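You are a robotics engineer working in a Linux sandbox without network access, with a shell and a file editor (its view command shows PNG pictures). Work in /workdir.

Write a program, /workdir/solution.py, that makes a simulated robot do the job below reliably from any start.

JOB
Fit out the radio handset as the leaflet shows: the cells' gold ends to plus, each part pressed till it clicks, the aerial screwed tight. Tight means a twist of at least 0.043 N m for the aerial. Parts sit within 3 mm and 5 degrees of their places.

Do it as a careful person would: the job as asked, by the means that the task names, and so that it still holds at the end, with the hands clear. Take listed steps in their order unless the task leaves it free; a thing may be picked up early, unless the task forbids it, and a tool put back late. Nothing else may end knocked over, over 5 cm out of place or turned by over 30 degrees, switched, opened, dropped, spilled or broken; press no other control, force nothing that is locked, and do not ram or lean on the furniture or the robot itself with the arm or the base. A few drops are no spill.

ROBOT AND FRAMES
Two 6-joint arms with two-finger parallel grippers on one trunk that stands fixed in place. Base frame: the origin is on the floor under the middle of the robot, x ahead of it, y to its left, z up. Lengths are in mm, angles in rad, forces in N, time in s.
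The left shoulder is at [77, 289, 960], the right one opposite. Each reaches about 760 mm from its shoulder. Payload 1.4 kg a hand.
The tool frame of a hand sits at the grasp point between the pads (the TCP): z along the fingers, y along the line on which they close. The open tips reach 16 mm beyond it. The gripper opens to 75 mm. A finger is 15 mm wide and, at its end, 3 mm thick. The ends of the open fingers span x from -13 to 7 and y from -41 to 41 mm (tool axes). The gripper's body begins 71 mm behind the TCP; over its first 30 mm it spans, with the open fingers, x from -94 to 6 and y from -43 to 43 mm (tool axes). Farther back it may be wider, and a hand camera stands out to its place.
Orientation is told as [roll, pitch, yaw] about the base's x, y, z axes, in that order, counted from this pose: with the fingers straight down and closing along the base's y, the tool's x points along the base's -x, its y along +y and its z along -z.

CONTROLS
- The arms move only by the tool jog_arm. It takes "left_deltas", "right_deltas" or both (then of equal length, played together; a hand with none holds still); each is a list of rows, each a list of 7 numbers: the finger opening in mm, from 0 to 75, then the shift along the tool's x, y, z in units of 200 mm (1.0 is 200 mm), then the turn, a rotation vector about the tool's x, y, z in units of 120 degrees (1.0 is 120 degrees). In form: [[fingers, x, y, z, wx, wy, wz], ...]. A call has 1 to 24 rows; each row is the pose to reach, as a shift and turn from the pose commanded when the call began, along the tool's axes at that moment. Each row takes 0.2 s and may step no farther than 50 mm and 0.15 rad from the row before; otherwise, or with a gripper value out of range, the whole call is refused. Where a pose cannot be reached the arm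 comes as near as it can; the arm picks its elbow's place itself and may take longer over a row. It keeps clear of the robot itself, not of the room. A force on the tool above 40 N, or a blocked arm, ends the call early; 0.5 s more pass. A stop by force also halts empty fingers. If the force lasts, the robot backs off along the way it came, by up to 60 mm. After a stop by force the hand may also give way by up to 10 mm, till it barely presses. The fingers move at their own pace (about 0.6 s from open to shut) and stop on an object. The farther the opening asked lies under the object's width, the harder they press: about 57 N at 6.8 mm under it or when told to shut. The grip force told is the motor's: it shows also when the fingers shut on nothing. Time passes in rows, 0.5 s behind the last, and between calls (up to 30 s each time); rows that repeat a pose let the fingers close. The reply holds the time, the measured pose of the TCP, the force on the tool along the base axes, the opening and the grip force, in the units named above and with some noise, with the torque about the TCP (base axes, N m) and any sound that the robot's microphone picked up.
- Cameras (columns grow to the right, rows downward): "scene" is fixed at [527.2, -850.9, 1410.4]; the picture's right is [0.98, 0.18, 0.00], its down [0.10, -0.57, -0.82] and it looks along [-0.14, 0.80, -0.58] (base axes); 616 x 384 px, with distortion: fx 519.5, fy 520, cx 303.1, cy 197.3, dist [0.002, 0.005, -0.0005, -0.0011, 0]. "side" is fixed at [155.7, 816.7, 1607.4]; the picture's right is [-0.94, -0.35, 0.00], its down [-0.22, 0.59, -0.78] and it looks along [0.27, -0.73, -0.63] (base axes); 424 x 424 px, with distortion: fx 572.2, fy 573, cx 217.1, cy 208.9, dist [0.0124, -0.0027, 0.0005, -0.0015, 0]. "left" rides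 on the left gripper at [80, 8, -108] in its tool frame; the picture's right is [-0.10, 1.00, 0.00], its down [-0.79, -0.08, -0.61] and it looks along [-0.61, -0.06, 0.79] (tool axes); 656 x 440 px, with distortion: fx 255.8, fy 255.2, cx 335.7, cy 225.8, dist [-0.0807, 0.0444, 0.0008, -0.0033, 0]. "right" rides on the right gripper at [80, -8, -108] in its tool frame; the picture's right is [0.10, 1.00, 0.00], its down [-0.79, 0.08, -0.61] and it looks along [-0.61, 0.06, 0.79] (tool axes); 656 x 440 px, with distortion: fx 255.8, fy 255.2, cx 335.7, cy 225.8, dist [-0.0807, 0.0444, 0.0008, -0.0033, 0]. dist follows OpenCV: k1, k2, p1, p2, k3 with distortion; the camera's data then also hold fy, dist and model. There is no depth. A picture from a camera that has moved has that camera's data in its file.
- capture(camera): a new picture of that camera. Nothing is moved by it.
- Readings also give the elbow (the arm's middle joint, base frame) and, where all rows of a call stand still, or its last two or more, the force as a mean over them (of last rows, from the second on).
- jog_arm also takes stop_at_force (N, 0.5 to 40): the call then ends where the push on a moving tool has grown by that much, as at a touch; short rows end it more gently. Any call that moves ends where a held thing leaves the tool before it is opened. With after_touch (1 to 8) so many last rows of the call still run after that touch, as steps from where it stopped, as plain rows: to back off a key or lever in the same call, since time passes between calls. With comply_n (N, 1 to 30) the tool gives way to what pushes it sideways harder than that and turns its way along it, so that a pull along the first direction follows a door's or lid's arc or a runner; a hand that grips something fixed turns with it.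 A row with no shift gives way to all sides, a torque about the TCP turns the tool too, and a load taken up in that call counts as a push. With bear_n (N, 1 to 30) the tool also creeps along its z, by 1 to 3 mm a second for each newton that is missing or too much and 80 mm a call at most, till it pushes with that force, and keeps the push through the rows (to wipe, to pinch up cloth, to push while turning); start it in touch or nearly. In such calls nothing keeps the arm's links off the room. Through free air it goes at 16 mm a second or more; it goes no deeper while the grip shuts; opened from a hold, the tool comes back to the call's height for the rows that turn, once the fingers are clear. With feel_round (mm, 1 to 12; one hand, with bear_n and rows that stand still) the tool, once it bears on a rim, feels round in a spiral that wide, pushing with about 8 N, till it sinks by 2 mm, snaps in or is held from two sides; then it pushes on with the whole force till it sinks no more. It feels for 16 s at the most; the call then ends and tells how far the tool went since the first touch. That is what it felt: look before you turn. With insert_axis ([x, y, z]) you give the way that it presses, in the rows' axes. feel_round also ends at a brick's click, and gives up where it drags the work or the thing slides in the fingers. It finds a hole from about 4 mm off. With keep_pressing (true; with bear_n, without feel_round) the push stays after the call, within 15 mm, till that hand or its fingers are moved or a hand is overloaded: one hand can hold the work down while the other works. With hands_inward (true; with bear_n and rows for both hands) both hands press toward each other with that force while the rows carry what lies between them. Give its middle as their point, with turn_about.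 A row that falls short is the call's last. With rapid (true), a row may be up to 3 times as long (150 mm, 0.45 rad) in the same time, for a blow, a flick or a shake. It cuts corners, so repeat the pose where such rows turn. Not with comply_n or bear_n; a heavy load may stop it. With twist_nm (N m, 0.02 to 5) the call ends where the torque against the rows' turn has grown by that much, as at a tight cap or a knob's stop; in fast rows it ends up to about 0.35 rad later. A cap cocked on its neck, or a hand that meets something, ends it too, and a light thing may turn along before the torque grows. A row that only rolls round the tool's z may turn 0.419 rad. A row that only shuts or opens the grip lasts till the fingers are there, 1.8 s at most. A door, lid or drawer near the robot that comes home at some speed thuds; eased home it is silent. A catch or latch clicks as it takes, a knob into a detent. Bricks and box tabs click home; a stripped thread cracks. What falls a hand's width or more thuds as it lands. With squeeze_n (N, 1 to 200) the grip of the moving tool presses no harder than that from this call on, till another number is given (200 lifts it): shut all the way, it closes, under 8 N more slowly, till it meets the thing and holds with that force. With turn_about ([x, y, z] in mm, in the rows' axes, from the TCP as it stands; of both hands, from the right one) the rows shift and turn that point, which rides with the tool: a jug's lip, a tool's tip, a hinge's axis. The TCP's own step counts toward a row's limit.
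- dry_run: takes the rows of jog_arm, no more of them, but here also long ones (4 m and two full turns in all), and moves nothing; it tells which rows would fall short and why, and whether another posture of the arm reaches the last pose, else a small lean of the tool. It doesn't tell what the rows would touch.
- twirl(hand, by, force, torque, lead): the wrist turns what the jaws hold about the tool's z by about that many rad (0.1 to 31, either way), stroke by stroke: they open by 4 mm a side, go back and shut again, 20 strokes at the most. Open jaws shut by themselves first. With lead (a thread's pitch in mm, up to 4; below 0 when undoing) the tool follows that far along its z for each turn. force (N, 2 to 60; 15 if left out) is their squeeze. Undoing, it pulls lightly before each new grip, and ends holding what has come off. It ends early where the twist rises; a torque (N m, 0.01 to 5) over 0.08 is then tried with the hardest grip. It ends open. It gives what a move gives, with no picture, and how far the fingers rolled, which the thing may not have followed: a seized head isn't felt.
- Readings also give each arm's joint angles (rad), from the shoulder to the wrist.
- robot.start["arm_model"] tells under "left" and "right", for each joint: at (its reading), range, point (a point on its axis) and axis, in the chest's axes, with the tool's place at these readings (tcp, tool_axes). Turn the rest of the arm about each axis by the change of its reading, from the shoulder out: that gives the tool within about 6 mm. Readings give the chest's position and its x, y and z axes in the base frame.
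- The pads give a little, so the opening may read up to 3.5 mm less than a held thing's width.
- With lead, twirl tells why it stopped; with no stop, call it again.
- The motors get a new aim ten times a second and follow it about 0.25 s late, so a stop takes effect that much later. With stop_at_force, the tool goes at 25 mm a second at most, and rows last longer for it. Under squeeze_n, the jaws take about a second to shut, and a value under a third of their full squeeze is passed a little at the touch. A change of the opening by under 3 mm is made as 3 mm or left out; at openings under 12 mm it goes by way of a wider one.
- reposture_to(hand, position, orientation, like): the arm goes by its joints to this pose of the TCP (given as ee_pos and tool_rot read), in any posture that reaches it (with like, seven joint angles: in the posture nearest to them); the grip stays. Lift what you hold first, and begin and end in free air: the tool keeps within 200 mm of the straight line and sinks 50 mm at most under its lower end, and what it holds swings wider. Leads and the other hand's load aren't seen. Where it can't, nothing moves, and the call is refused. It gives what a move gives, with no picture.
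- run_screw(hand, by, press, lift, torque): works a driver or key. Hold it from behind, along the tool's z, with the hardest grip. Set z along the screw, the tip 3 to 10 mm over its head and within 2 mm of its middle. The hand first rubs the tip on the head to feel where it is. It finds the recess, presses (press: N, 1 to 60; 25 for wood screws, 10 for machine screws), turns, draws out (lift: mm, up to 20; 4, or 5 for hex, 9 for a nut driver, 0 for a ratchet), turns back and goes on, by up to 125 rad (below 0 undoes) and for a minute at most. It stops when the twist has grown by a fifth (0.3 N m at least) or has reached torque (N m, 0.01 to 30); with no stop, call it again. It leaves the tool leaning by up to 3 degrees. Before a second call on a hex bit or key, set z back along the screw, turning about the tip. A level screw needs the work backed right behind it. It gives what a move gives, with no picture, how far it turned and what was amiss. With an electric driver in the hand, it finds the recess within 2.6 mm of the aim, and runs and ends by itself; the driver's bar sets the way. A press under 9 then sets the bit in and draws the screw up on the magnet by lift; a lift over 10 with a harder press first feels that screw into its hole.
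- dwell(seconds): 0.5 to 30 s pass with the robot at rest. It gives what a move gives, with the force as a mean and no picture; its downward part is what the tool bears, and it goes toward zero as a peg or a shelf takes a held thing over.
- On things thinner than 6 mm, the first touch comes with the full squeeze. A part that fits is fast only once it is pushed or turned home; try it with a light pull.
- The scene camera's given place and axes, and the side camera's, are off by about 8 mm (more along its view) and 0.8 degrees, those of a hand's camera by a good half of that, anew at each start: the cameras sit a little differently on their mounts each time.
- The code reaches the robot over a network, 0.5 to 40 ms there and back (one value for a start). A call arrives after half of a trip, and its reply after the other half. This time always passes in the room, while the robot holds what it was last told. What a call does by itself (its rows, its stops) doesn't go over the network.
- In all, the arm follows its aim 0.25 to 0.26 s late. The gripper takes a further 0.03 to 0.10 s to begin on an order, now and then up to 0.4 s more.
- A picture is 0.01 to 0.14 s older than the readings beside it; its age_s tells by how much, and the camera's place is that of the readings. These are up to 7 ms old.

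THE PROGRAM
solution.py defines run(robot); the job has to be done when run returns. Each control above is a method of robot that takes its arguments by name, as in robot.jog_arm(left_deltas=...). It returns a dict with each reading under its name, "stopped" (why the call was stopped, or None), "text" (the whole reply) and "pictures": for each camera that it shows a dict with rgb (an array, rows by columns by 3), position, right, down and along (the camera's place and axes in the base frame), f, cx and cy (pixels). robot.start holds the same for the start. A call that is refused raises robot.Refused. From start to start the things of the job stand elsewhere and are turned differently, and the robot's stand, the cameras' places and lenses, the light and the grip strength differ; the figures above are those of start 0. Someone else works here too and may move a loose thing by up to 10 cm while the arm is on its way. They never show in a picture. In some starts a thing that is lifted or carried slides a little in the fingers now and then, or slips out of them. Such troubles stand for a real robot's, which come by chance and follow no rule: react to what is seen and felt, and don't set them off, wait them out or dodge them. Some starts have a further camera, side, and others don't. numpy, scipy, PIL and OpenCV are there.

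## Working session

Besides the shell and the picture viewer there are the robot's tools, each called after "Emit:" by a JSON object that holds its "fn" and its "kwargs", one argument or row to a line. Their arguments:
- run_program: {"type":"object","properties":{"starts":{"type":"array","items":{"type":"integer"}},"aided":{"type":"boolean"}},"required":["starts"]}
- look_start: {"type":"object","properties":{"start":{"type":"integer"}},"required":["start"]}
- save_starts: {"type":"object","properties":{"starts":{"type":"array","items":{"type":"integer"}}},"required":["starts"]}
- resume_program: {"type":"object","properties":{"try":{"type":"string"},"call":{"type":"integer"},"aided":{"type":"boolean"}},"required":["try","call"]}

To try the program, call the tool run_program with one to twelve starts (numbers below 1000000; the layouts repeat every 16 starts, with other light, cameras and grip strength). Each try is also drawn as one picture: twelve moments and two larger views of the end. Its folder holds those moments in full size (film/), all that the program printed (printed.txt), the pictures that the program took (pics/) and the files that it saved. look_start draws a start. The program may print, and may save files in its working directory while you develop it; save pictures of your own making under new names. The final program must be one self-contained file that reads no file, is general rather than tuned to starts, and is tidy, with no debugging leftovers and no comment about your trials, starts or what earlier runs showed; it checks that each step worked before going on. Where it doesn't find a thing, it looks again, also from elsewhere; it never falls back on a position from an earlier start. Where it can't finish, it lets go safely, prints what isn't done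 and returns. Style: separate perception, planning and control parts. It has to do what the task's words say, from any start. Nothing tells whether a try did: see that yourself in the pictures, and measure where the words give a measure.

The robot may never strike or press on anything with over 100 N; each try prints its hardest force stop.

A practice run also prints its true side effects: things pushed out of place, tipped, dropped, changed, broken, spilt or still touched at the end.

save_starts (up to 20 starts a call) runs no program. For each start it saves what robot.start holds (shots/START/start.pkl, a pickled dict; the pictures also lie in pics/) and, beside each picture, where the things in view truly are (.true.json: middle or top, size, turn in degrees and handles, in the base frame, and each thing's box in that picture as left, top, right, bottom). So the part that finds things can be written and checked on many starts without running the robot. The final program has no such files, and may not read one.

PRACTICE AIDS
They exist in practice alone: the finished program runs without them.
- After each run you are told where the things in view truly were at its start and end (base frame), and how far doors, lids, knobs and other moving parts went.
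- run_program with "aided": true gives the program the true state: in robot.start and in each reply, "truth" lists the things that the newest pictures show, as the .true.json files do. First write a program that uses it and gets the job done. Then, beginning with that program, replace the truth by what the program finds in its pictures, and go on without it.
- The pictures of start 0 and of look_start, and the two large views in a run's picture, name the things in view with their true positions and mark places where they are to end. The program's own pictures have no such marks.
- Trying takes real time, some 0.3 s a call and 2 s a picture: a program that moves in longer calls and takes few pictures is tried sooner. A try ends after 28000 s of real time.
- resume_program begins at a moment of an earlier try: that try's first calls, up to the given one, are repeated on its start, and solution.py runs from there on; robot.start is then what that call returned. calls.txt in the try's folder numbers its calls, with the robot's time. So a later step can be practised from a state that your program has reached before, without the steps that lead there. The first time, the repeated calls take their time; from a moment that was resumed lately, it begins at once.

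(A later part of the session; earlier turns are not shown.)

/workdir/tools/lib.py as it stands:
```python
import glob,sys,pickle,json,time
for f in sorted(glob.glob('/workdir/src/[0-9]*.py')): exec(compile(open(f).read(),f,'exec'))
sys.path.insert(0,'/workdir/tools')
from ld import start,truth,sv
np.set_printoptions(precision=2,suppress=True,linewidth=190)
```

```bash
cd /workdir; cat src/32_holds.py src/40_arm.py
```

```text
# ======================================================================================
# Planning: how to hold a part, and by way of which resting places it gets to its seat
# ======================================================================================

# the tool's pose in the part's frame, the width between the pads, and what speaks against it
Hold = collections.namedtuple("Hold", "tool width cost")
# how a part is to be taken; with a skew the closing fingers first turn it by that angle
Grip = collections.namedtuple("Grip", "cost side hold tool skew")
TIP_MIDDLE = np.array([0.6, 0.0, TIP])
WIDE_OPEN = 75.0
FINGER_GAP = 6.0
RELAY_COST = 6.0
HOPELESS = 1e3


def tip_pose(spot, heading, lean, depth=0.0):
    """Tool pose whose fingertips reach so many mm beyond a spot."""
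    return hand_pose(spot, heading, lean) @ pose(position=depth * Z - TIP_MIDDLE)


def pinches(width, headings, leans, spots, depths, cost=0.0):
    """Holds for all of these headings, leans, spots and depths; the earlier depths are the better."""
    return [Hold(tip_pose(spot, heading, lean, depth), width, cost + 0.4 * rank)
            for heading in np.radians(headings) for lean in np.radians(leans)
            for spot in spots for rank, depth in enumerate(depths)]


def turns_about(axis, count):
    return turn(axis, np.linspace(0, 2 * np.pi, count, endpoint=False))


SOME_LEAN, FAR_LEAN = np.arange(-30, 46, 7.5), np.arange(20, 51, 5)
KNOB_HOLDS = pinches(17.5, [0], np.arange(-180, 180, 7.5), [(0, 0, 6.5)], [7, 3.5])
HOLDS = {
    CELL: (pinches(14, [0, 180], SOME_LEAN, [(0, 0, 0)], [4.5, 3, 2])
           + pinches(14, [0, 180], FAR_LEAN, [(-17, 0, 0), (17, 0, 0)], [3], 4.0)
           + pinches(50, [90, 270], [0], [(0, 0, 0)], [3, 1.5], 2.0)),
    COVER: (pinches(53.8, [0, 180], SOME_LEAN, [(0, 0, 3)], [7])
            + pinches(64.8, [90, 270], SOME_LEAN, [(0, 0, 3)], [7], 0.4)
            + pinches(53.8, [0, 180], FAR_LEAN, [(-22, 0, 4), (22, 0, 4)], [5], 4.0)
            + pinches(64.8, [90, 270], FAR_LEAN, [(0, -17, 4), (0, 17, 4)], [5], 4.0)),
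    CRYSTAL: (pinches(16, [90], np.arange(-90, 90, 7.5), [(0, 0, 6)], [4, 2, 0])
              + [hold._replace(tool=turn(X, np.pi / 2) @ hold.tool)
                 for hold in pinches(24, [0], SOME_LEAN, [(0, 0, 0)], [2, 0], 1.0)]),
    RED_KNOB: KNOB_HOLDS,
    BLUE_KNOB: KNOB_HOLDS,
    # nearer to upright than this, the aerial's top would meet the palm
    AERIAL: pinches(14.5, [0], np.r_[-135:-44:7.5, 15:136:7.5], [(0, 0, -33)], [5, 3]),
}
# the turns of a part that make no difference to it
SYMMETRIES = {
    CELL: turns_about(X, 36),
    COVER: turns_about(Z, 2),
    CRYSTAL: np.concatenate([turns_about(Z, 2), turns_about(Z, 2) @ turn(X, np.pi)]),
    RED_KNOB: turns_about(Z, 36),
    BLUE_KNOB: turns_about(Z, 36),
    AERIAL: turns_about(Z, 36),
}


def pose_costs(model, tools, opening, world, boxes):
    """What speaks against bringing the tool down to each of these poses."""
    costs = np.full(tools.shape[:-2], HOPELESS)
    slant, bank = np.pi - tilt_of(tools), np.abs(tools[..., 2, 1])
    usable = (slant < 1.1) & (bank < 0.3)
    q = model.solve(tools[usable])
    room = np.minimum(model.room(q), model.room(model.solve(shift(z=25) @ tools[usable] @ shift(z=3))) + 0.02)
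    centres, radii = arm_balls(model, q[room > 0.06], hand_balls(opening))
    usable[usable], room = room > 0.06, room[room > 0.06]
    radii = radii + np.clip(0.5 * (radii - 2.5), 0, 4)
    gap = np.minimum(clearance(centres, radii, boxes + [other_hand(model.side)], 5.0),
                     3 * height_over(centres, radii, world.table) + 0.5)
    costs[usable] = np.where(gap > 0, 0.1 / (room - 0.03) + 1.5 * slant[usable] ** 2 + 8 * bank[usable]
                             + 1.5 / (np.abs(gap) + 0.5), HOPELESS)
    return costs


def skewed_width(width, skew):
    """How far the fingers have to open for a part that lies askew between them."""
    return width / np.cos(skew) + 20 * np.abs(np.tan(skew))


def resting_places(world, part, count=6):
    """Poses in which a part may be put down for a new grip, on free spots between the other things."""
    kind, spots = part.kind, world.ground
    gap = clearance(spots[:, None] + 8 * Z, np.array([np.linalg.norm(kind.half[:2])]), world.boxes(part), 50.0)
    spots, gap = spots[gap > 14], gap[gap > 14]
    stretch = np.linalg.norm(spots[:, None, :2] - ARM_BASE[:2] * ((1, 1), (1, -1)), axis=-1)
    to_seat = np.linalg.norm(spots - (world.handset @ part.seat)[:3, 3], axis=1)
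    worth = gap - np.maximum(stretch - 480, 0) @ (0.15, 0.15) - np.maximum(stretch.min(1) - 480, 0) - 0.05 * to_seat
    chosen = []
    while len(chosen) < count and len(spots):
        chosen.append(spots[worth.argmax()])
        keep = np.linalg.norm(spots - chosen[-1], axis=1) > 60
        spots, worth = spots[keep], worth[keep]
    if kind is CRYSTAL:
        chosen += [apply(T, other.half * Z) for other, T in world.others(part) if other is COVER]
    if kind.axis is Z:
        rests = [kind.rests[0]] + [T @ kind.rests[2] for T in turns_about(Z, 8) if kind is not AERIAL]
    else:
        headings = turn(Z, np.radians(np.arange(0, 360 if kind is CELL else 180, 22.5)))
        rests = [T @ rest for T in headings for rest in kind.rests[:2]]
    return np.array([pose(position=spot) @ rest for spot in chosen for rest in rests]).reshape(-1, 4, 4)


class Route:
    """The cheapest series of grips that brings a loose part to its seat."""

    def __init__(self, models, world, part):
        self.models, self.world, self.part = models, world, part
        self.holds, self.boxes = HOLDS[part.kind], world.boxes(part)
        self.hold_cost = np.array([hold.cost for hold in self.holds])

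    def costs(self, side, places, holds, play=2 * FINGER_GAP, skew=0.0):
        """For each place and hold: the least cost over the part's symmetries, and the tool's pose for it."""
        tools = places[:, None, None] @ SYMMETRIES[self.part.kind] @ np.array([hold.tool for hold in holds])[:, None]
        if skew:
            tips = pose(position=apply(tools, TIP_MIDDLE[None])[..., 0, :])
            tools = tips @ turn(Z, skew) @ inverse(tips) @ tools
        costs, widths = np.full(tools.shape[:3], HOPELESS), skewed_width(np.array([hold.width for hold in holds]), skew)
        for width in set(widths[widths < WIDE_OPEN - FINGER_GAP]):
            costs[:, widths == width] = pose_costs(self.models[side], tools[:, widths == width],
                                                   min(width + play, WIDE_OPEN), self.world, self.boxes)
        return costs.min(-1), np.take_along_axis(tools, costs.argmin(-1)[..., None, None, None], 2)[:, :, 0]

    def seating(self, side, holds):
        """Costs and tool poses for the seat; the last few mm may be left to a later push."""
        short = shift(z=0.25 * self.part.travel)
        costs, tools = self.costs(side, (short @ self.world.handset @ self.part.seat)[None], holds, 5.0)
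        off_centre = np.array([hold.cost > 3 for hold in holds])
        grazing_view = np.maximum(-tools[0, :, 2, 0] - 0.55, 0)
        return 1.5 * costs[0] + 8 * off_centre + 30 * grazing_view, inverse(short) @ tools[0]

    def seat_cost(self):
        return {side: self.seating(side, self.holds)[0] for side in self.models}

    def relays(self):
        """Resting places, what it costs to go on from each, and each arm's costs for each hold there."""
        places = resting_places(self.world, self.part)
        costs = {side: self.costs(side, places, self.holds)[0] for side in self.models}
        onward = np.full(len(places), HOPELESS)
        for _ in range(3):
            onward = RELAY_COST + np.min([(costs[side] + self.hold_cost + self.finish(side, costs, onward)).min(1)
                                          for side in costs], 0)
        return places, onward, costs

    def finish(self, side, costs, onward):
        return np.minimum(self.seat_cost[side], (costs[side] + onward[:, None]).min(0, initial=HOPELESS))

    def grips(self, skew, finish, failed):
        """Each arm's best way to take the part; grips like those that failed count as worse."""
        for side in self.models:
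            (costs,), (tools,) = self.costs(side, self.part.pose[None], self.holds, skew=skew)
            costs = costs + self.hold_cost + finish[side] + 8 * abs(skew)
            for grip in failed:
                costs += 2.0 * (grip.side == side) * (np.linalg.norm((tools - grip.tool)[:, :3, :3], axis=(1, 2)) < 0.3)
            best = costs.argmin()
            yield Grip(costs[best], side, self.holds[best], tools[best], skew)

    def grip(self, failed=()):
        """How best to take the part where it lies; None if there is no way."""
        cost = operator.attrgetter("cost")
        best = min(self.grips(0.0, self.seat_cost, failed), key=cost)
        if best.cost > RELAY_COST + 5:
            _, onward, costs = self.relays
            finish = {side: self.finish(side, costs, onward) for side in self.models}
            best = min((grip for skew in (0.0, -0.3, 0.3, -0.6, 0.6) for grip in self.grips(skew, finish, failed)),
                       key=cost)
        return best if best.cost < HOPELESS else None

    def destination(self, side, hold, may_seat=True):
        """Whether the part in this hold goes to its seat now, and the tool's pose; None if it can go nowhere."""
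        (cost,), (tool,) = self.seating(side, [hold])
        options = [(cost if may_seat else HOPELESS, True, tool)]
        if options[0][0] > RELAY_COST + 4:
            places, onward, _ = self.relays
            costs, tools = self.costs(side, places, [hold], 8.0)
            options += zip(costs[:, 0] + np.minimum(onward, 100.0), itertools.repeat(False), tools[:, 0])
        cost, *choice = min(options, key=operator.itemgetter(0))
        return choice if cost < HOPELESS else None


def widest_opening(model, grip, world, boxes):
    """The opening for the way down to a grip: as much play round the part as its neighbours allow."""
    width = skewed_width(grip.hold.width, grip.skew)
    openings = np.minimum(width + 2 * FINGER_GAP + np.array([8.0, 4.0, 0.0]), WIDE_OPEN)
    costs = [pose_costs(model, grip.tool[None], opening, world, boxes)[0] for opening in openings]
    return next(opening for opening, cost in zip(openings, costs) if cost < costs[-1] + 0.3)


def plan_poke(models, world, part, spot, opening):
    """The arm and the tool's pose, in the handset's frame, to press on a spot of a seated part, and the
    fingertips' lowest point; None if there is no way. A cell is straddled, since tips would slide off it."""
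    headings = np.arange(0, 360, 180 if opening else 15)
    headings, leans = np.radians(block(headings, np.arange(-22.5, 46, 7.5))).T
    points = np.column_stack([TIP_MIDDLE[0] + 5.5 * np.sign(leans), 0 * leans, TIP + 0 * leans])
    tools = hand_pose(spot, headings, leans) @ pose(position=-points)
    costs = {side: pose_costs(model, world.handset @ shift(z=2) @ tools, opening, world, world.boxes(part))
             + 2 * np.abs(leans) for side, model in models.items()}
    side = min(costs, key=lambda side: costs[side].min())
    best = costs[side].argmin()
    return (side, tools[best], points[best]) if costs[side][best] < HOPELESS else None


def turning_room(model, world, tool, axis, opening, boxes):
    """For turns of the tool about an upright axis, from -pi on in steps of TURN_STEP: how many steps
    it can go on clockwise from each, and at what mean cost."""
    tools = pose(position=axis) @ turn(Z, np.arange(-np.pi, np.pi - 0.01, TURN_STEP)) @ pose(position=-axis) @ tool
    costs = pose_costs(model, tools, opening, world, boxes)
    ahead = np.array([np.roll(costs, step) for step in range(LONGEST_STROKE + 1)])
    steps = np.cumprod(ahead < 8.0, 0)
    return tools, steps.sum(0) - 1, (ahead * steps).sum(0) / np.maximum(steps.sum(0), 1)


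TURN_STEP, LONGEST_STROKE = np.radians(7.5), 13
SCREW_OPENING = 28.0


def plan_stroke(models, world, part):
    """The arm, the tool's first pose in the handset's frame and the angle of the best stroke for screwing
    the aerial in; None if there is none."""
    options, seat = [], world.handset @ shift(z=1.0) @ part.seat
    for side, hold in itertools.product(models, pinches(14.5, [0], [15, 22, 30, 38, 45], [(0, 0, -33)], [5])):
        tools, steps, costs = turning_room(models[side], world, seat @ hold.tool, seat[:3, 3], SCREW_OPENING,
                                           world.boxes(part))
        best = np.argmax(steps - 2 * costs)
        options.append((steps[best] - 2 * costs[best], side, inverse(world.handset) @ tools[best], steps[best]))
    options = [option for option in options if option[3] >= 3]
    if not options:
        return None
    _, side, tool, steps = max(options, key=operator.itemgetter(0))
    return side, tool, steps * TURN_STEP


# ======================================================================================
# Control: one arm
# ======================================================================================

FRICTION = np.array([9.0, 28.0, 18.0, 16.0, 15.0, 13.0]) / 1000    # how far a moving joint trails its aim
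STIFFNESS = np.array([80.0, 80.0, 80.0, 10.0, 10.0, 10.0]) * 1000  # N mm per rad
RUN_UP = np.array([14.0, 25.0, 22.0, 25.0, 28.0, 25.0]) / 1000     # joint travel that makes a stroke repeatable


class Trouble(Exception):
    """A step did not go as it should."""


class Lost(Trouble):
    """A thing is not where it should be."""


class Arm:
    """An arm with its gripper and camera. It is aimed joint by joint, ahead of its friction."""

    def __init__(self, robot, side):
        self.robot, self.side, self.opening = robot, side, WIDE_OPEN
        self.clicks, self.whites, self.stroke_bias = 0, [], np.zeros((2, 6))
        self._read(robot.start)
        self.aim, self.drive, self.aim_known = self.motors, np.zeros(6), False
        picture = robot.start["pictures"].get(side) or robot.capture(camera=side)["pictures"][side]
        self.model = ArmModel(side, inverse(forward(side, self.motors)) @ View(picture).pose)

    def _read(self, reply):
        side, self.reply = self.side, reply
        rotation = Rotation.from_euler("xyz", reply[side + "_tool_rot"]).as_matrix() @ FINGERS_DOWN
        self.motors = backward(side, pose(rotation, reply[side + "_ee_pos"]))
        self.width = reply[side + "_width"]
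        self.force = np.array(reply.get(side + "_mean force", reply[side + "_force"]), float)
        self.clicks += any(word in str(reply.get("heard", "")) for word in ("snap", "click"))

    @property
    def joints(self):
        return self.model.joints(self.motors, self.drive)

    @property
    def tool(self):
        return self.model.tool(self.joints)

    def reach(self, T):
        """Joint angles for a true tool pose."""
        q = self.model.solve(T)
        if np.min(self.model.room(q)) < 0.01:
            raise Trouble("a pose is out of reach")
        return q

    def look(self):
        self._read(self.robot.capture(camera=self.side))
        picture = self.reply["pictures"][self.side]
        self.whites.append(white_of(picture))
        view = View(picture, np.median(self.whites, 0))
        view.pose, view.hidden = self.tool @ self.model.mount, hand_mask(view, self.model.mount, self.width)
        return view

    def regain_aim(self):
        """After a stop the robot's aim is no longer known: sets it anew where the tool is."""
        T = forward(self.side, self.motors)
        angles = Rotation.from_matrix(T[:3, :3] @ FINGERS_DOWN).as_euler("xyz")
        self.aim = self.motors
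        try:
            self._read(self.robot.reposture_to(hand=self.side, position=T[:3, 3].tolist(), orientation=angles.tolist(),
                                               like=np.insert(self.motors, 2, 0.0).tolist()))
            self.aim_known = True
        except self.robot.Refused:
            self.aim_known = False

    def play(self, aims, opening=None, **options):
        """Sends motor aims as rows, with further rows between those that lie far apart."""
        self.opening = self.opening if opening is None else float(np.clip(opening, 0, WIDE_OPEN))
        way = [self.aim]
        for aim in aims:
            step = jacobian(self.side, (aim + way[-1]) / 2) @ (aim - way[-1])
            count = int(max(np.linalg.norm(step[:3]) / 38, np.linalg.norm(step[3:]) / 0.12)) + 1
            way += list(np.linspace(way[-1], aim, count + 1)[1:])
        for first in range(1, len(way), 24):
            part, before = np.array(way[first:first + 24]), self.motors
            deltas = untwist(inverse(forward(self.side, self.aim)) @ forward(self.side, part))
            rows = np.insert(deltas / np.repeat([200, np.radians(120)], 3), 0, self.opening, axis=1)
            try:
                self._read(self.robot.jog_arm(**{self.side + "_deltas": rows.tolist()}, **options))
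            except self.robot.Refused as refusal:
                raise Trouble("the %s arm refused a move: %s" % (self.side, refusal))
            self.aim = part[-1]
            moved = np.abs(self.motors - before) > 0.004
            self.drive = np.where(moved | (len(part) > 5), np.tanh((self.aim - self.motors) / 0.003), self.drive)
            if self.reply["stopped"] or any("out of reach" in key for key in self.reply):
                self.aim, self.aim_known = self.motors, False
                raise Trouble("the %s arm stopped: %s" % (self.side, self.reply["stopped"] or "out of reach"))

    def follow(self, path, opening=None, step=45.0):
        """Moves through joint angles, at most step mm a row and slower toward the end."""
        if not self.aim_known:
            self.regain_aim()
        path = np.vstack([self.joints, path])
        run = np.append(0, np.cumsum(np.linalg.norm(np.diff(path, axis=0) * LEVERS, axis=1) + 1e-6))
        share = np.linspace(0, 1, int(1.4 * run[-1] / step) + 4)
        at = run[-1] * (1 - (1 - share) ** 1.4)
        way = np.stack([np.interp(at, run, column) for column in path.T], -1)
        drive = np.tanh(np.diff(way, axis=0) / np.diff(at)[:, None] * run[-1] / 0.004)
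        aims = self.model.motors(way[1:], drive) + 0.85 * FRICTION * drive
        self.play([*aims, aims[-1]], opening)

    def glide(self, T, opening=None, step=15.0):
        """Moves the tool along a straight line."""
        self.follow(self.reach(blend(self.tool, T, np.linspace(0, 1, 9)[1:])), opening, step)

    def grip(self, opening, **options):
        self.play([self.aim] * 3, opening, **options)

    def slopes(self, q, point):
        """Shift of a point of the tool, and the tool's turn, for each joint."""
        slopes = jacobian(self.side, q)
        slopes[:3] += np.cross(slopes[3:].T, forward(self.side, q)[:3, :3] @ point).T
        return np.vstack([self.model.base[:3, :3] @ slopes[:3], self.model.base[:3, :3] @ slopes[3:]])

    def rest(self):
        """Aims that leave every joint where it is, held by its friction."""
        return self.motors + 0.3 * FRICTION * self.drive

    def stroke(self, q, run):
        """Backs the joints off by their runs and brings them to q; those without a run rest."""
        signs, drive = np.sign(run), self.drive
        target, slot = self.model.motors(q, signs), (np.int32(signs < 0), np.arange(6))
        back, start, end = (np.where(signs, aim, self.rest()) for aim in (
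            target - run + FRICTION * np.tanh((target - run - self.motors) / 0.01), target - run + 0.3 * signs * FRICTION,
            target + 0.8 * signs * FRICTION - self.stroke_bias[slot]))
        self.play([(self.aim + back) / 2, back, back, *np.linspace(start, end, 5), end, end])
        self.drive = np.where(signs, signs, drive)
        self.stroke_bias[slot] += 0.2 * np.abs(signs) * np.clip(self.motors - target, -0.01, 0.01)

    def run_from_above(self, q, point, height=16.0):
        """Runs for all joints that together bring a point of the tool straight down."""
        slopes, options = self.slopes(q, point)[:3], []
        for signs in block(*[(-1, 1)] * 6):
            steps = slopes * signs * RUN_UP
            more, lack = optimize.nnls(np.vstack([steps, np.eye(6)]), np.append(-height * Z - steps.sum(1), np.zeros(6)))
            options.append((lack + 0.3 * np.maximum(steps[2] * (1 + more), 0).sum(), signs * RUN_UP * (1 + more)))
        return min(options, key=lambda option: option[0])[1]

    def settle(self, T, point, tolerance, tries=4):
        """Brings a point of the tool down to where it lies at pose T, with all joints; returns the miss."""
        if not self.aim_known:
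            self.regain_aim()
        q = self.reach(T)
        for attempt in range(tries):
            self.stroke(q, self.run_from_above(q, point))
            miss = np.linalg.norm(apply(self.tool, point) - apply(T, point))
            if miss < tolerance * (1 + 0.2 * attempt):
                break
        return miss

    def landing(self, point, level):
        """Where a point of the tool meets a level if the shoulder alone lowers it."""
        place, way = apply(self.tool, point), self.slopes(self.joints, point)[:3, 1]
        return place + way * (level - place[2]) / way[2]

    def trim(self, point, goal, tolerance, tries=8):
        """Swings the wrist till the shoulder alone would lower a point of the tool onto the goal."""
        for _ in range(tries):
            error = (goal - self.landing(point, goal[2]))[:2]
            if np.linalg.norm(error) < tolerance:
                break
            slopes = self.slopes(self.joints, point)[:3]
            steps = np.linalg.solve((slopes[:2, 3:5] - np.outer(slopes[:2, 1] / slopes[2, 1], slopes[2, 3:5])), error)
            needed = np.abs(steps) * np.linalg.norm(slopes[:, 3:5], axis=0) > 0.6 * tolerance
            q, run = self.joints, np.zeros(6)
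            q[3:5] += steps
            run[3:5] = needed * RUN_UP[3:5] * np.where(slopes[2, 3:5] > 0, -1, 1)
            self.stroke(q, run)
        return np.linalg.norm((goal - self.landing(point, goal[2]))[:2])

    def lower(self, point, depth):
        """Lowers a point of the tool by the shoulder alone."""
        start, end = self.rest(), self.rest()
        start[1] = self.motors[1] + 0.7 * FRICTION[1]
        end[1] = self.motors[1] + FRICTION[1] - depth / self.slopes(self.joints, point)[2, 1]
        drive = self.drive
        self.play([*np.linspace(start, end, 5), end])
        self.drive = np.where(np.arange(6) == 1, 1.0, drive)

    def push(self, point, force, ahead=0.0):
        """Bears down on a point of the tool, which may give way by so many mm before the force fades."""
        slopes = self.slopes(self.joints, point)
        way = np.linalg.lstsq(slopes, np.append(-ahead * Z, np.zeros(3)), rcond=None)[0]
        aim = self.motors + way - force * slopes[2] / STIFFNESS
        drive = self.drive
        self.play([*np.linspace(self.aim, aim, 4)[1:], aim])
        self.drive = drive

    def wind(self, point, angle, press=0.0, twist=None):
        """Turns the tool about the upright through one of its points while it bears down with a force.
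        Returns whether the turn ended early because the torque against it grew by twist N m."""
        axis = pose(position=apply(self.tool, point))
        q = self.reach(axis @ turn(Z, np.linspace(0, angle, int(abs(angle) / 0.08) + 3)) @ inverse(axis) @ self.tool)
        drive = np.tanh(np.diff(q, axis=0) / 0.001)
        load = press * np.array([self.slopes(joints, point)[2] for joints in q[1:]]) / STIFFNESS
        aims = self.model.motors(q[1:], drive) + 0.85 * FRICTION * drive - load
        try:
            self.play([*aims, aims[-1]], **({"twist_nm": twist} if twist else {}))
        except Trouble:
            if twist and any(word in str(self.reply["stopped"]) for word in ("twist", "torque")):
                return True
            raise
        return False
```

```bash
cd /workdir; cat exp/dev.py exp/survey.py exp/world.py; cat tools/sv0.py tools/pl0.py
```

```text
import pickle,os,re,time
np.set_printoptions(precision=2,suppress=True,linewidth=190)
START=int(re.search(r'start(\d+)',os.getcwd()).group(1))
def load(robot):
    d=pickle.load(open(f'/workdir/tmp/world{START}.pkl','rb')); w=World(d['H']); w.holder=d['holder']; w.fixtures=[Box(*b) for b in d['fixtures']]; w.ground=d['ground']
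    for p,T in zip(w.parts,d['parts']): p.pose=T
    arms={s:Arm(robot,s) for s in SIDES}
    for s,a in arms.items(): a.model=ArmModel(s,*d['models'][s][:2]); a.whites=list(d['models'][s][2])
    return arms,w
def u8(rgb): return (np.clip(rgb/1.25,0,1)**.8*255).astype(np.uint8)
NPIC=[0]
def snap(name,v,items=(),zoom=2):
    im=cv2.resize(u8(v.rgb),None,fx=zoom,fy=zoom,interpolation=cv2.INTER_CUBIC)
    for T,pcs in items:
        for col,pl,px,o in outline(v,T,pcs):
            e=edge_offsets(v,col,px,o,3)
            for p,k in zip(px,e): cv2.circle(im,tuple(((p+.5)*zoom-.5).round().astype(int).tolist()),1,(0,255,0) if abs(k)<1.3 else (255,0,255) if k!=k else (255,255,0),-1)
    NPIC[0]+=1; cv2.imwrite('d%03d_%s.png'%(NPIC[0],name),im[...,::-1])
    pickle.dump((dict(focal=v.focal,centre=v.centre,dist=v.dist,pose=v.pose,hidden=v.hidden,rgb=v.rgb.astype(np.float16)),[T for T,_ in items]),open('d%03d_%s.pkl'%(NPIC[0],name),'wb'))
def deg(T): v=untwist(T); return np.r_[v[:3],np.degrees(v[3:])]
def travel(a,w,T,opening,part=None,G=None):
    balls=hand_balls(max(opening,a.width) if G is None else a.width)
    if G is not None: b=part_balls(part.kind); balls=np.vstack([balls,np.c_[apply(G,b[:,:3]),b[:,3]]])
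    path=free_path(a.model,a.joints,a.reach(T),balls,w,w.boxes(part if G is not None else None))
    if path is None: raise Trouble('no path')
    a.follow(path,opening)
def see_handset(a,w,v,doubt):
    f=track_handset(v,inverse(w.handset)@v.pose,max(3.,doubt))
    if f is None: print('  handset not seen'); return
    H=place_handset(v,*f,w.handset,doubt); print('  handset moved',deg(inverse(w.handset)@H),'sd',np.sqrt(np.diag(np.linalg.inv(f[1]+1e-6*np.eye(6))))[:3]); w.handset=H
def see_held(a,part,G,v,name,sig=(2,.3,1.2,.01,.05,.01)):
    P=v.pose; v.pose=a.model.mount
    G2,met,_=fit_outline([v],part.kind.pieces,G,spread(sig),4.); snap(name,v,[(G2,part.kind.pieces)]); v.pose=P
    print('  held %.2f'%met,G2[:3,3]-G[:3,3],np.degrees(untwist(G2@inverse(G))[3:])); return G2 if met>.4 else G
def pick(arms,w,part):
    r=Route({s:a.model for s,a in arms.items()},w,part); c,side,hold,T=r.grip(); a=arms[side]
    for o in arms.values():
        if o is not a and np.linalg.norm((o.tool-park_pose(o.side))[:3,3])>30: travel(o,w,park_pose(o.side),75)
    opening=min(75,hold.width+12); travel(a,w,shift(z=40)@T,opening); v=a.look()
    P,met,_=fit_outline([v],part.kind.pieces,part.pose,spread([5,5,.3,.003,.003,.1]),8.); snap('pre',v,[(P,part.kind.pieces)])
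    print(part.name,side,'lean %.0f'%np.degrees(np.pi-tilt_of(T)),'seen %.2f'%met,P[:3,3]-part.pose[:3,3])
    N=inverse(T)@part.pose
    if met>.4: T=P@inverse(N); part.pose=P
    tip=np.array([0,0,TIP]); a.settle(T,tip,1.5); print('  miss',a.miss(T,tip))
    T0=a.tool; a.grip(0); print('  width',a.width,a.reply[side+'_grip_force'],deg(inverse(T0)@a.tool))
    G=inverse(a.tool)@part.pose; th=untwist(G@inverse(N))[4]; G=pose(position=(G[0,3],N[1,3],G[2,3]))@turn(Y,th)@pose(N[:3,:3])
    a.glide(shift(z=35)@a.tool); G=see_held(a,part,G,a.look(),'lift')
    return a,G,r
def insert(a,w,part,G,r,off=(0,0),forces=(3,6,10,14,18,22,26),release=True):
    seated,T=r.destination(a.side,Hold(inverse(G),a.width+1.5,0))
    if not seated:
        travel(a,w,shift(z=25)@T,0,part,G); foot=np.array([0,0,TIP]); a.settle(shift(z=2)@T,foot,1.5); a.lower(foot,4); part.pose=a.tool@G
        a.grip(min(75,a.width+10)); a.glide(shift(z=40)@a.tool); return False
    S=inverse(w.handset)@T@G; low=part.kind.half[2]
    def goal(h): return w.handset@shift(off[0],off[1],part.travel+h)@S@inverse(G)
    def foot(): return apply(G@inverse(S),S[:3,3]-low*Z)
    print('  seat lean %.0f'%np.degrees(np.pi-tilt_of(T)))
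    travel(a,w,goal(35),0,part,G); v=a.look(); see_handset(a,w,v,6); G=see_held(a,part,G,v,'high',(1,.3,.5,.01,.03,.01))
    way=a.slopes(a.reach(goal(3)),foot())[:3,1]; up=pose(position=3*way/way[2])
    a.settle(up@goal(0),foot(),1.5); v=a.look(); see_handset(a,w,v,1.5); G=see_held(a,part,G,v,'low',(1,.3,.5,.01,.03,.01))
    if np.linalg.norm(a.miss(up@goal(0),foot()))>1.8: a.settle(up@goal(0),foot(),1.5)
    mouth=apply(goal(0),foot()); c0=a.reply['clock']; e=a.trim(foot(),mouth,.35); print('  trimmed %.2f in %.0fs'%(e,a.reply['clock']-c0),deg(inverse(w.handset@S)@a.tool@G))
    def show(tag): print('  ',tag,deg(shift(*-S[:3,3])@inverse(w.handset)@a.tool@G@inverse(pose(S[:3,:3]))),a.force,'w %.1f'%a.width,a.reply.get('heard',''))
    a.lower(foot(),6); show('low'); clicks=a.clicks
    for F in forces:
        left=apply(inverse(w.handset)@a.tool@G,np.zeros(3))[2]-S[2,3]
        a.push(foot(),F,np.clip(left,0,5)); show(F)
        if a.clicks>clicks: break
    v=a.look(); G=see_held(a,part,G,v,'pressed',(1,.3,1,.01,.03,.01)); H=w.handset; see_handset(a,w,v,1.5); show('seen'); w.handset=H
    if not release: return G
    a.push(foot(),0); show('eased'); a.grip(min(75,a.width+7)); a.glide(shift(z=40)@a.tool); v=a.look(); see_handset(a,w,v,3)
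    P,met,_=fit_outline([v],part.kind.pieces,w.handset@S,spread([1,1,3,.03,.03,.03]),5.); snap('after',v,[(P,part.kind.pieces)]); print('  after %.2f'%met,deg(inverse(w.handset)@P@inverse(pose(S[:3,:3]))))
    part.seated=True; part.fitted=a.clicks>clicks; return True
def tell(reply,*names):
    for t in reply.get('truth',[]) if isinstance(reply.get('truth'),list) else reply.get('truth',{}).get('things',[]):
        if any(n in t['name'] for n in names): print('   T',t['name'],t['centre'],t.get('yaw'),t.get('tilt'),t.get('foot_top_z'),{k:v for k,v in t.items() if k not in ('name','centre','yaw','tilt','foot_top_z','size','box')})
def truth(robot,*names): tell(robot.capture(camera='scene'),*names)
def away(arms,w,a):
    for o in arms.values():
        if o is not a and np.linalg.norm((o.tool-park_pose(o.side))[:3,3])>30: travel(o,w,park_pose(o.side),75)
def poke(arms,w,part,spot,forces=(3,6,10,14,18,22,26),names=(),heads=np.arange(0,360,15),prefer=None):
    hs,ls=np.meshgrid(np.radians(heads),np.radians(np.arange(-10,41,10))); Ts=hand_pose(spot,hs.ravel(),ls.ravel())@shift(-.6,0,-TIP); tip=np.array([.6,0,TIP])
    cs={s:pose_costs(a.model,w.handset@shift(z=2)@Ts,0,w,w.boxes(part))+(s!=prefer)*.5 for s,a in arms.items()}; s=min(cs,key=lambda s:cs[s].min()); a=arms[s]; L=Ts[cs[s].argmin()]; away(arms,w,a)
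    print('poke',s,'lean %.0f'%np.degrees(np.pi-tilt_of(L)))
    travel(a,w,shift(z=30)@w.handset@L,0); see_handset(a,w,a.look(),4); T=w.handset@L
    way=a.slopes(a.reach(T),tip)[:3,1]; a.settle(pose(position=4*way/way[2])@T,tip,1.5); a.trim(tip,apply(T,tip),.5); a.lower(tip,5); c=a.clicks
    for F in (0,)+forces:
        a.push(tip,F,2 if F else 0); print('   ',F,apply(inverse(w.handset)@a.tool,tip),a.force,a.reply.get('heard',''))
        if a.clicks>c: break
    a.push(tip,0); print('    eased',apply(inverse(w.handset)@a.tool,tip),a.force,a.reply.get('heard',''))
    a.glide(shift(z=30)@a.tool); truth(a.robot,*names); return a.clicks>c
def other(reply): return {k:v for k,v in reply.items() if k not in ('text','pictures','truth','clock','taken','chest position','chest axes') and not k.startswith(('left_','right_','left joints','right joints'))}
import pickle,time
def setup(robot):
    arms={s:Arm(robot,s) for s in SIDES}; rng=np.random.default_rng(0)
    for s,a in arms.items(): a.follow([a.reach(park_pose(s))])
    shots={s:[] for s in SIDES}; seen={s:[] for s in SIDES}; rough=[]
    def shoot(a):
        v=a.look(); shots[a.side].append((v,a.motors,a.drive)); f=find_handset(v)
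        if f: seen[a.side].append(Sighting(a.motors,a.drive,*f)); rough.append(v.pose@inverse(f[0]))
    for s,a in arms.items():
        for T in survey_poses(s): a.follow([a.reach(T)]); shoot(a)
        a.follow([a.reach(park_pose(s))])
    print({s:len(x) for s,x in seen.items()})
    H,m=calibrate({s:a.model for s,a in arms.items()},{s:x for s,x in seen.items() if x},{}); print(H[:3,3],m)
    fingers={}
    for s,a in arms.items():
        a.follow([a.reach(survey_poses(s)[1])])
        for q in calibration_postures(a.model,H,8,rng):
            a.follow([q]); shoot(a)
        a.follow([a.reach(survey_poses(s)[1]),a.reach(park_pose(s))])
        v=View.__new__(View); v.__dict__.update(shots[s][0][0].__dict__); v.__dict__.pop('hsv',None); v._masks={}
        v.rgb=np.percentile([x[0].rgb for x in shots[s]],70,axis=0).astype(np.float32)
        fingers[s]=measure_mount(v,a.model.told_mount,a.width)
    H,m=calibrate({s:a.model for s,a in arms.items()},seen,{}); print({s:len(x) for s,x in seen.items()},H[:3,3],m,[a.model.mount[:3,3] for a in arms.values()])
    H,m=calibrate({s:a.model for s,a in arms.items()},seen,fingers); print(H[:3,3],m,[a.model.mount[:3,3] for a in arms.values()],[inverse(f[0])[:3,3] for f in fingers.values() if f])
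    for s,a in arms.items():
        for v,q,d in shots[s]: v.pose=forward(s,a.model.joints(q,d))@a.model.mount
    return arms,H,shots,seen
def run(robot):
    np.set_printoptions(precision=2,suppress=True,linewidth=190)
    arms,H,shots,seen=setup(robot)
    pickle.dump(dict(H=H,models={s:(a.model.told_mount,a.model.errors,a.whites) for s,a in arms.items()},seen={s:[tuple(x) for x in seen[s]] for s in seen},
       shots={s:[(dict(focal=v.focal,centre=v.centre,dist=v.dist,pose=v.pose,rgb=v.rgb.astype(np.float16)),q,d) for v,q,d in shots[s]] for s in shots}),open('survey.pkl','wb'))
def build_world(views,H,rng):
    w=World(H)
    for kind in dict.fromkeys(p.kind for p in w.parts):
        for p,(T,met) in zip([p for p in w.parts if p.kind is kind],find_parts(views,kind,w.levels)): p.pose=T
    f=find_parts(views,HOLDER,w.levels); w.holder=f[0][0] if f else None
    b=find_leaflet(views,w.table,rng); w.fixtures=[b] if b else []
    w.ground=find_ground(views,w.table,w.boxes()[:14]+w.boxes()[14+len(w.fixtures):])
    w.fixtures=w.fixtures+find_clutter(views,w.table,w.boxes())
    return w
exec(open('/workdir/tools/lib.py').read())
def mkview(d):
    v=View.__new__(View); v.__dict__.update(d); v._paint(v.rgb)
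    if 'hidden' in d: v.hidden=d['hidden']
    return v
def u8(rgb): return (np.clip(rgb/1.25,0,1)**.8*255).astype(np.uint8)
def survey(i):
    d=pickle.load(open(sorted(glob.glob(f'/workdir/runs/*_start{i}/survey.pkl'))[-1],'rb'))
    d['views']={s:[mkview(x[0]) for x in d['shots'][s]] for s in SIDES}; return d
def montage(ims,n,s=1,name='a'):
    ims=[cv2.resize(m,None,fx=s,fy=s,interpolation=cv2.INTER_AREA if s<1 else cv2.INTER_CUBIC) for m in ims]; ims+=[ims[0]*0]*(-len(ims)%n)
    sv(name,np.vstack([np.hstack(ims[k:k+n]) for k in range(0,len(ims),n)]))

def crop(v,T,pcs,size=150):
    c=v.project(apply(T,np.vstack([p for _,p in pcs]))); m=((c.min(0)+c.max(0))/2); h=np.ptp(c,axis=0).max()/2+8; z=size/(2*h)
    M=np.array([[z,0,-(m[0]-h)*z],[0,z,-(m[1]-h)*z]]); im=cv2.warpAffine(u8(v.rgb),M,(size,size),flags=cv2.INTER_CUBIC)
    for col,pl,px,o in outline(v,T,pcs):
        e=edge_offsets(v,col,px,o,3)
        for p,k in zip(px,e): cv2.circle(im,tuple((M@np.r_[p,1]).round().astype(int).tolist()),1,(0,255,0) if abs(k)<1.3 else (255,0,255) if k!=k else (255,255,0),-1)
    return im
exec(open('/workdir/exp/world.py').read())
import os
def recal(i):
    d=survey(i); models={s:ArmModel(s,d['models'][s][0],np.r_[d['models'][s][1],np.zeros(6)][:18]) for s in SIDES}; S=[Sighting(s,*x[-4:]) for s in SIDES for x in d['seen'][s]]
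    shots=[(s,v,q,dr) for s in SIDES for v,(_,q,dr) in zip(d['views'][s],d['shots'][s])]; F={}
    for s in SIDES:
        F[s]=measure_mount(d['views'][s],models[s].told_mount,75.)
    m,H,mis=calibrate(models,S,F)
    for s,v,q,dr in shots: v.pose=m[s].camera(q,dr); v.hidden=hand_mask(v,m[s].mount,75.)
    return m,H,[v for _,v,_,_ in shots],d
def world(i):
    f=f'/workdir/tmp/world{i}.pkl'
    if not os.path.exists(f):
        m,H,V,d=recal(i); w=build_world(V,H,np.random.default_rng(0))
        pickle.dump(dict(H=H,models={s:(m[s].told_mount,m[s].errors,d['models'][s][2]) for s in m},parts=[p.pose for p in w.parts],holder=w.holder,fixtures=[tuple(b) for b in w.fixtures],ground=w.ground),open(f,'wb'))
    d=pickle.load(open(f,'rb')); w=World(d['H']); w.holder=d['holder']; w.fixtures=[Box(*b) for b in d['fixtures']]; w.ground=d['ground']
    for p,T in zip(w.parts,d['parts']): p.pose=T
    return w,{s:ArmModel(s,*d['models'][s][:2]) for s in SIDES}
exec(open('/workdir/tools/sv0.py').read())
def lean(T): return int(round(np.degrees(np.pi-tilt_of(T))*np.sign(-T[2,0]+1e-6)))
def plan(w,M):
    out=[]
    for p in w.parts:
        s=p.name.split()[0][:3]+':'
        for k in range(5):
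            r=Route(M,w,p); g=r.grip()
            if g is None: s+='NOGRIP'; break
            c,side,hold,T,sk=g; dst=r.destination(side,hold)
            if dst is None: s+='NODEST'; break
            s+=' %.0f%s%d%s>%d'%(c,side[0].upper(),lean(T),'s'*(sk!=0)+'e'*(hold.cost>3),lean(dst[1]))
            balls=np.vstack([hand_balls(hold.width),part_balls(p.kind,inverse(hold.tool))]); m=M[side]
            if free_path(m,m.solve(raised(m,T,30)),m.solve(raised(m,dst[1],35+p.travel*dst[0])),balls,w,w.boxes(p)) is None: s+='NOPATH'
            if free_path(m,m.solve(park_pose(side)),m.solve(raised(m,T,85 if p.kind is AERIAL else 40)),hand_balls(min(75,hold.width+16)),w,w.boxes()) is None: s+='NOWAY'
            if dst[0]: break
            p.pose=dst[1]@inverse(hold.tool)
        else: s+='LOOP'
        p.seated=True
        if p.kind is AERIAL: st=plan_stroke(M,w,p); s+=' NOSTROKE' if st is None else ' @%d/%d'%(np.degrees(st[2]),lean(st[1]))
        elif plan_poke(M,w,p,apply(p.seat,p.kind.half*Z),6. if p.kind is CELL else 0) is None: s+='NOPOKE'
        out.append(s)
    return '|'.join(out)
if __name__=='__main__':
  for i in map(int,sys.argv[1:]):
    w,M=world(i); t0=time.time(); s=plan(w,M); print(i,'%.0fs'%(time.time()-t0),s,flush=True)
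```

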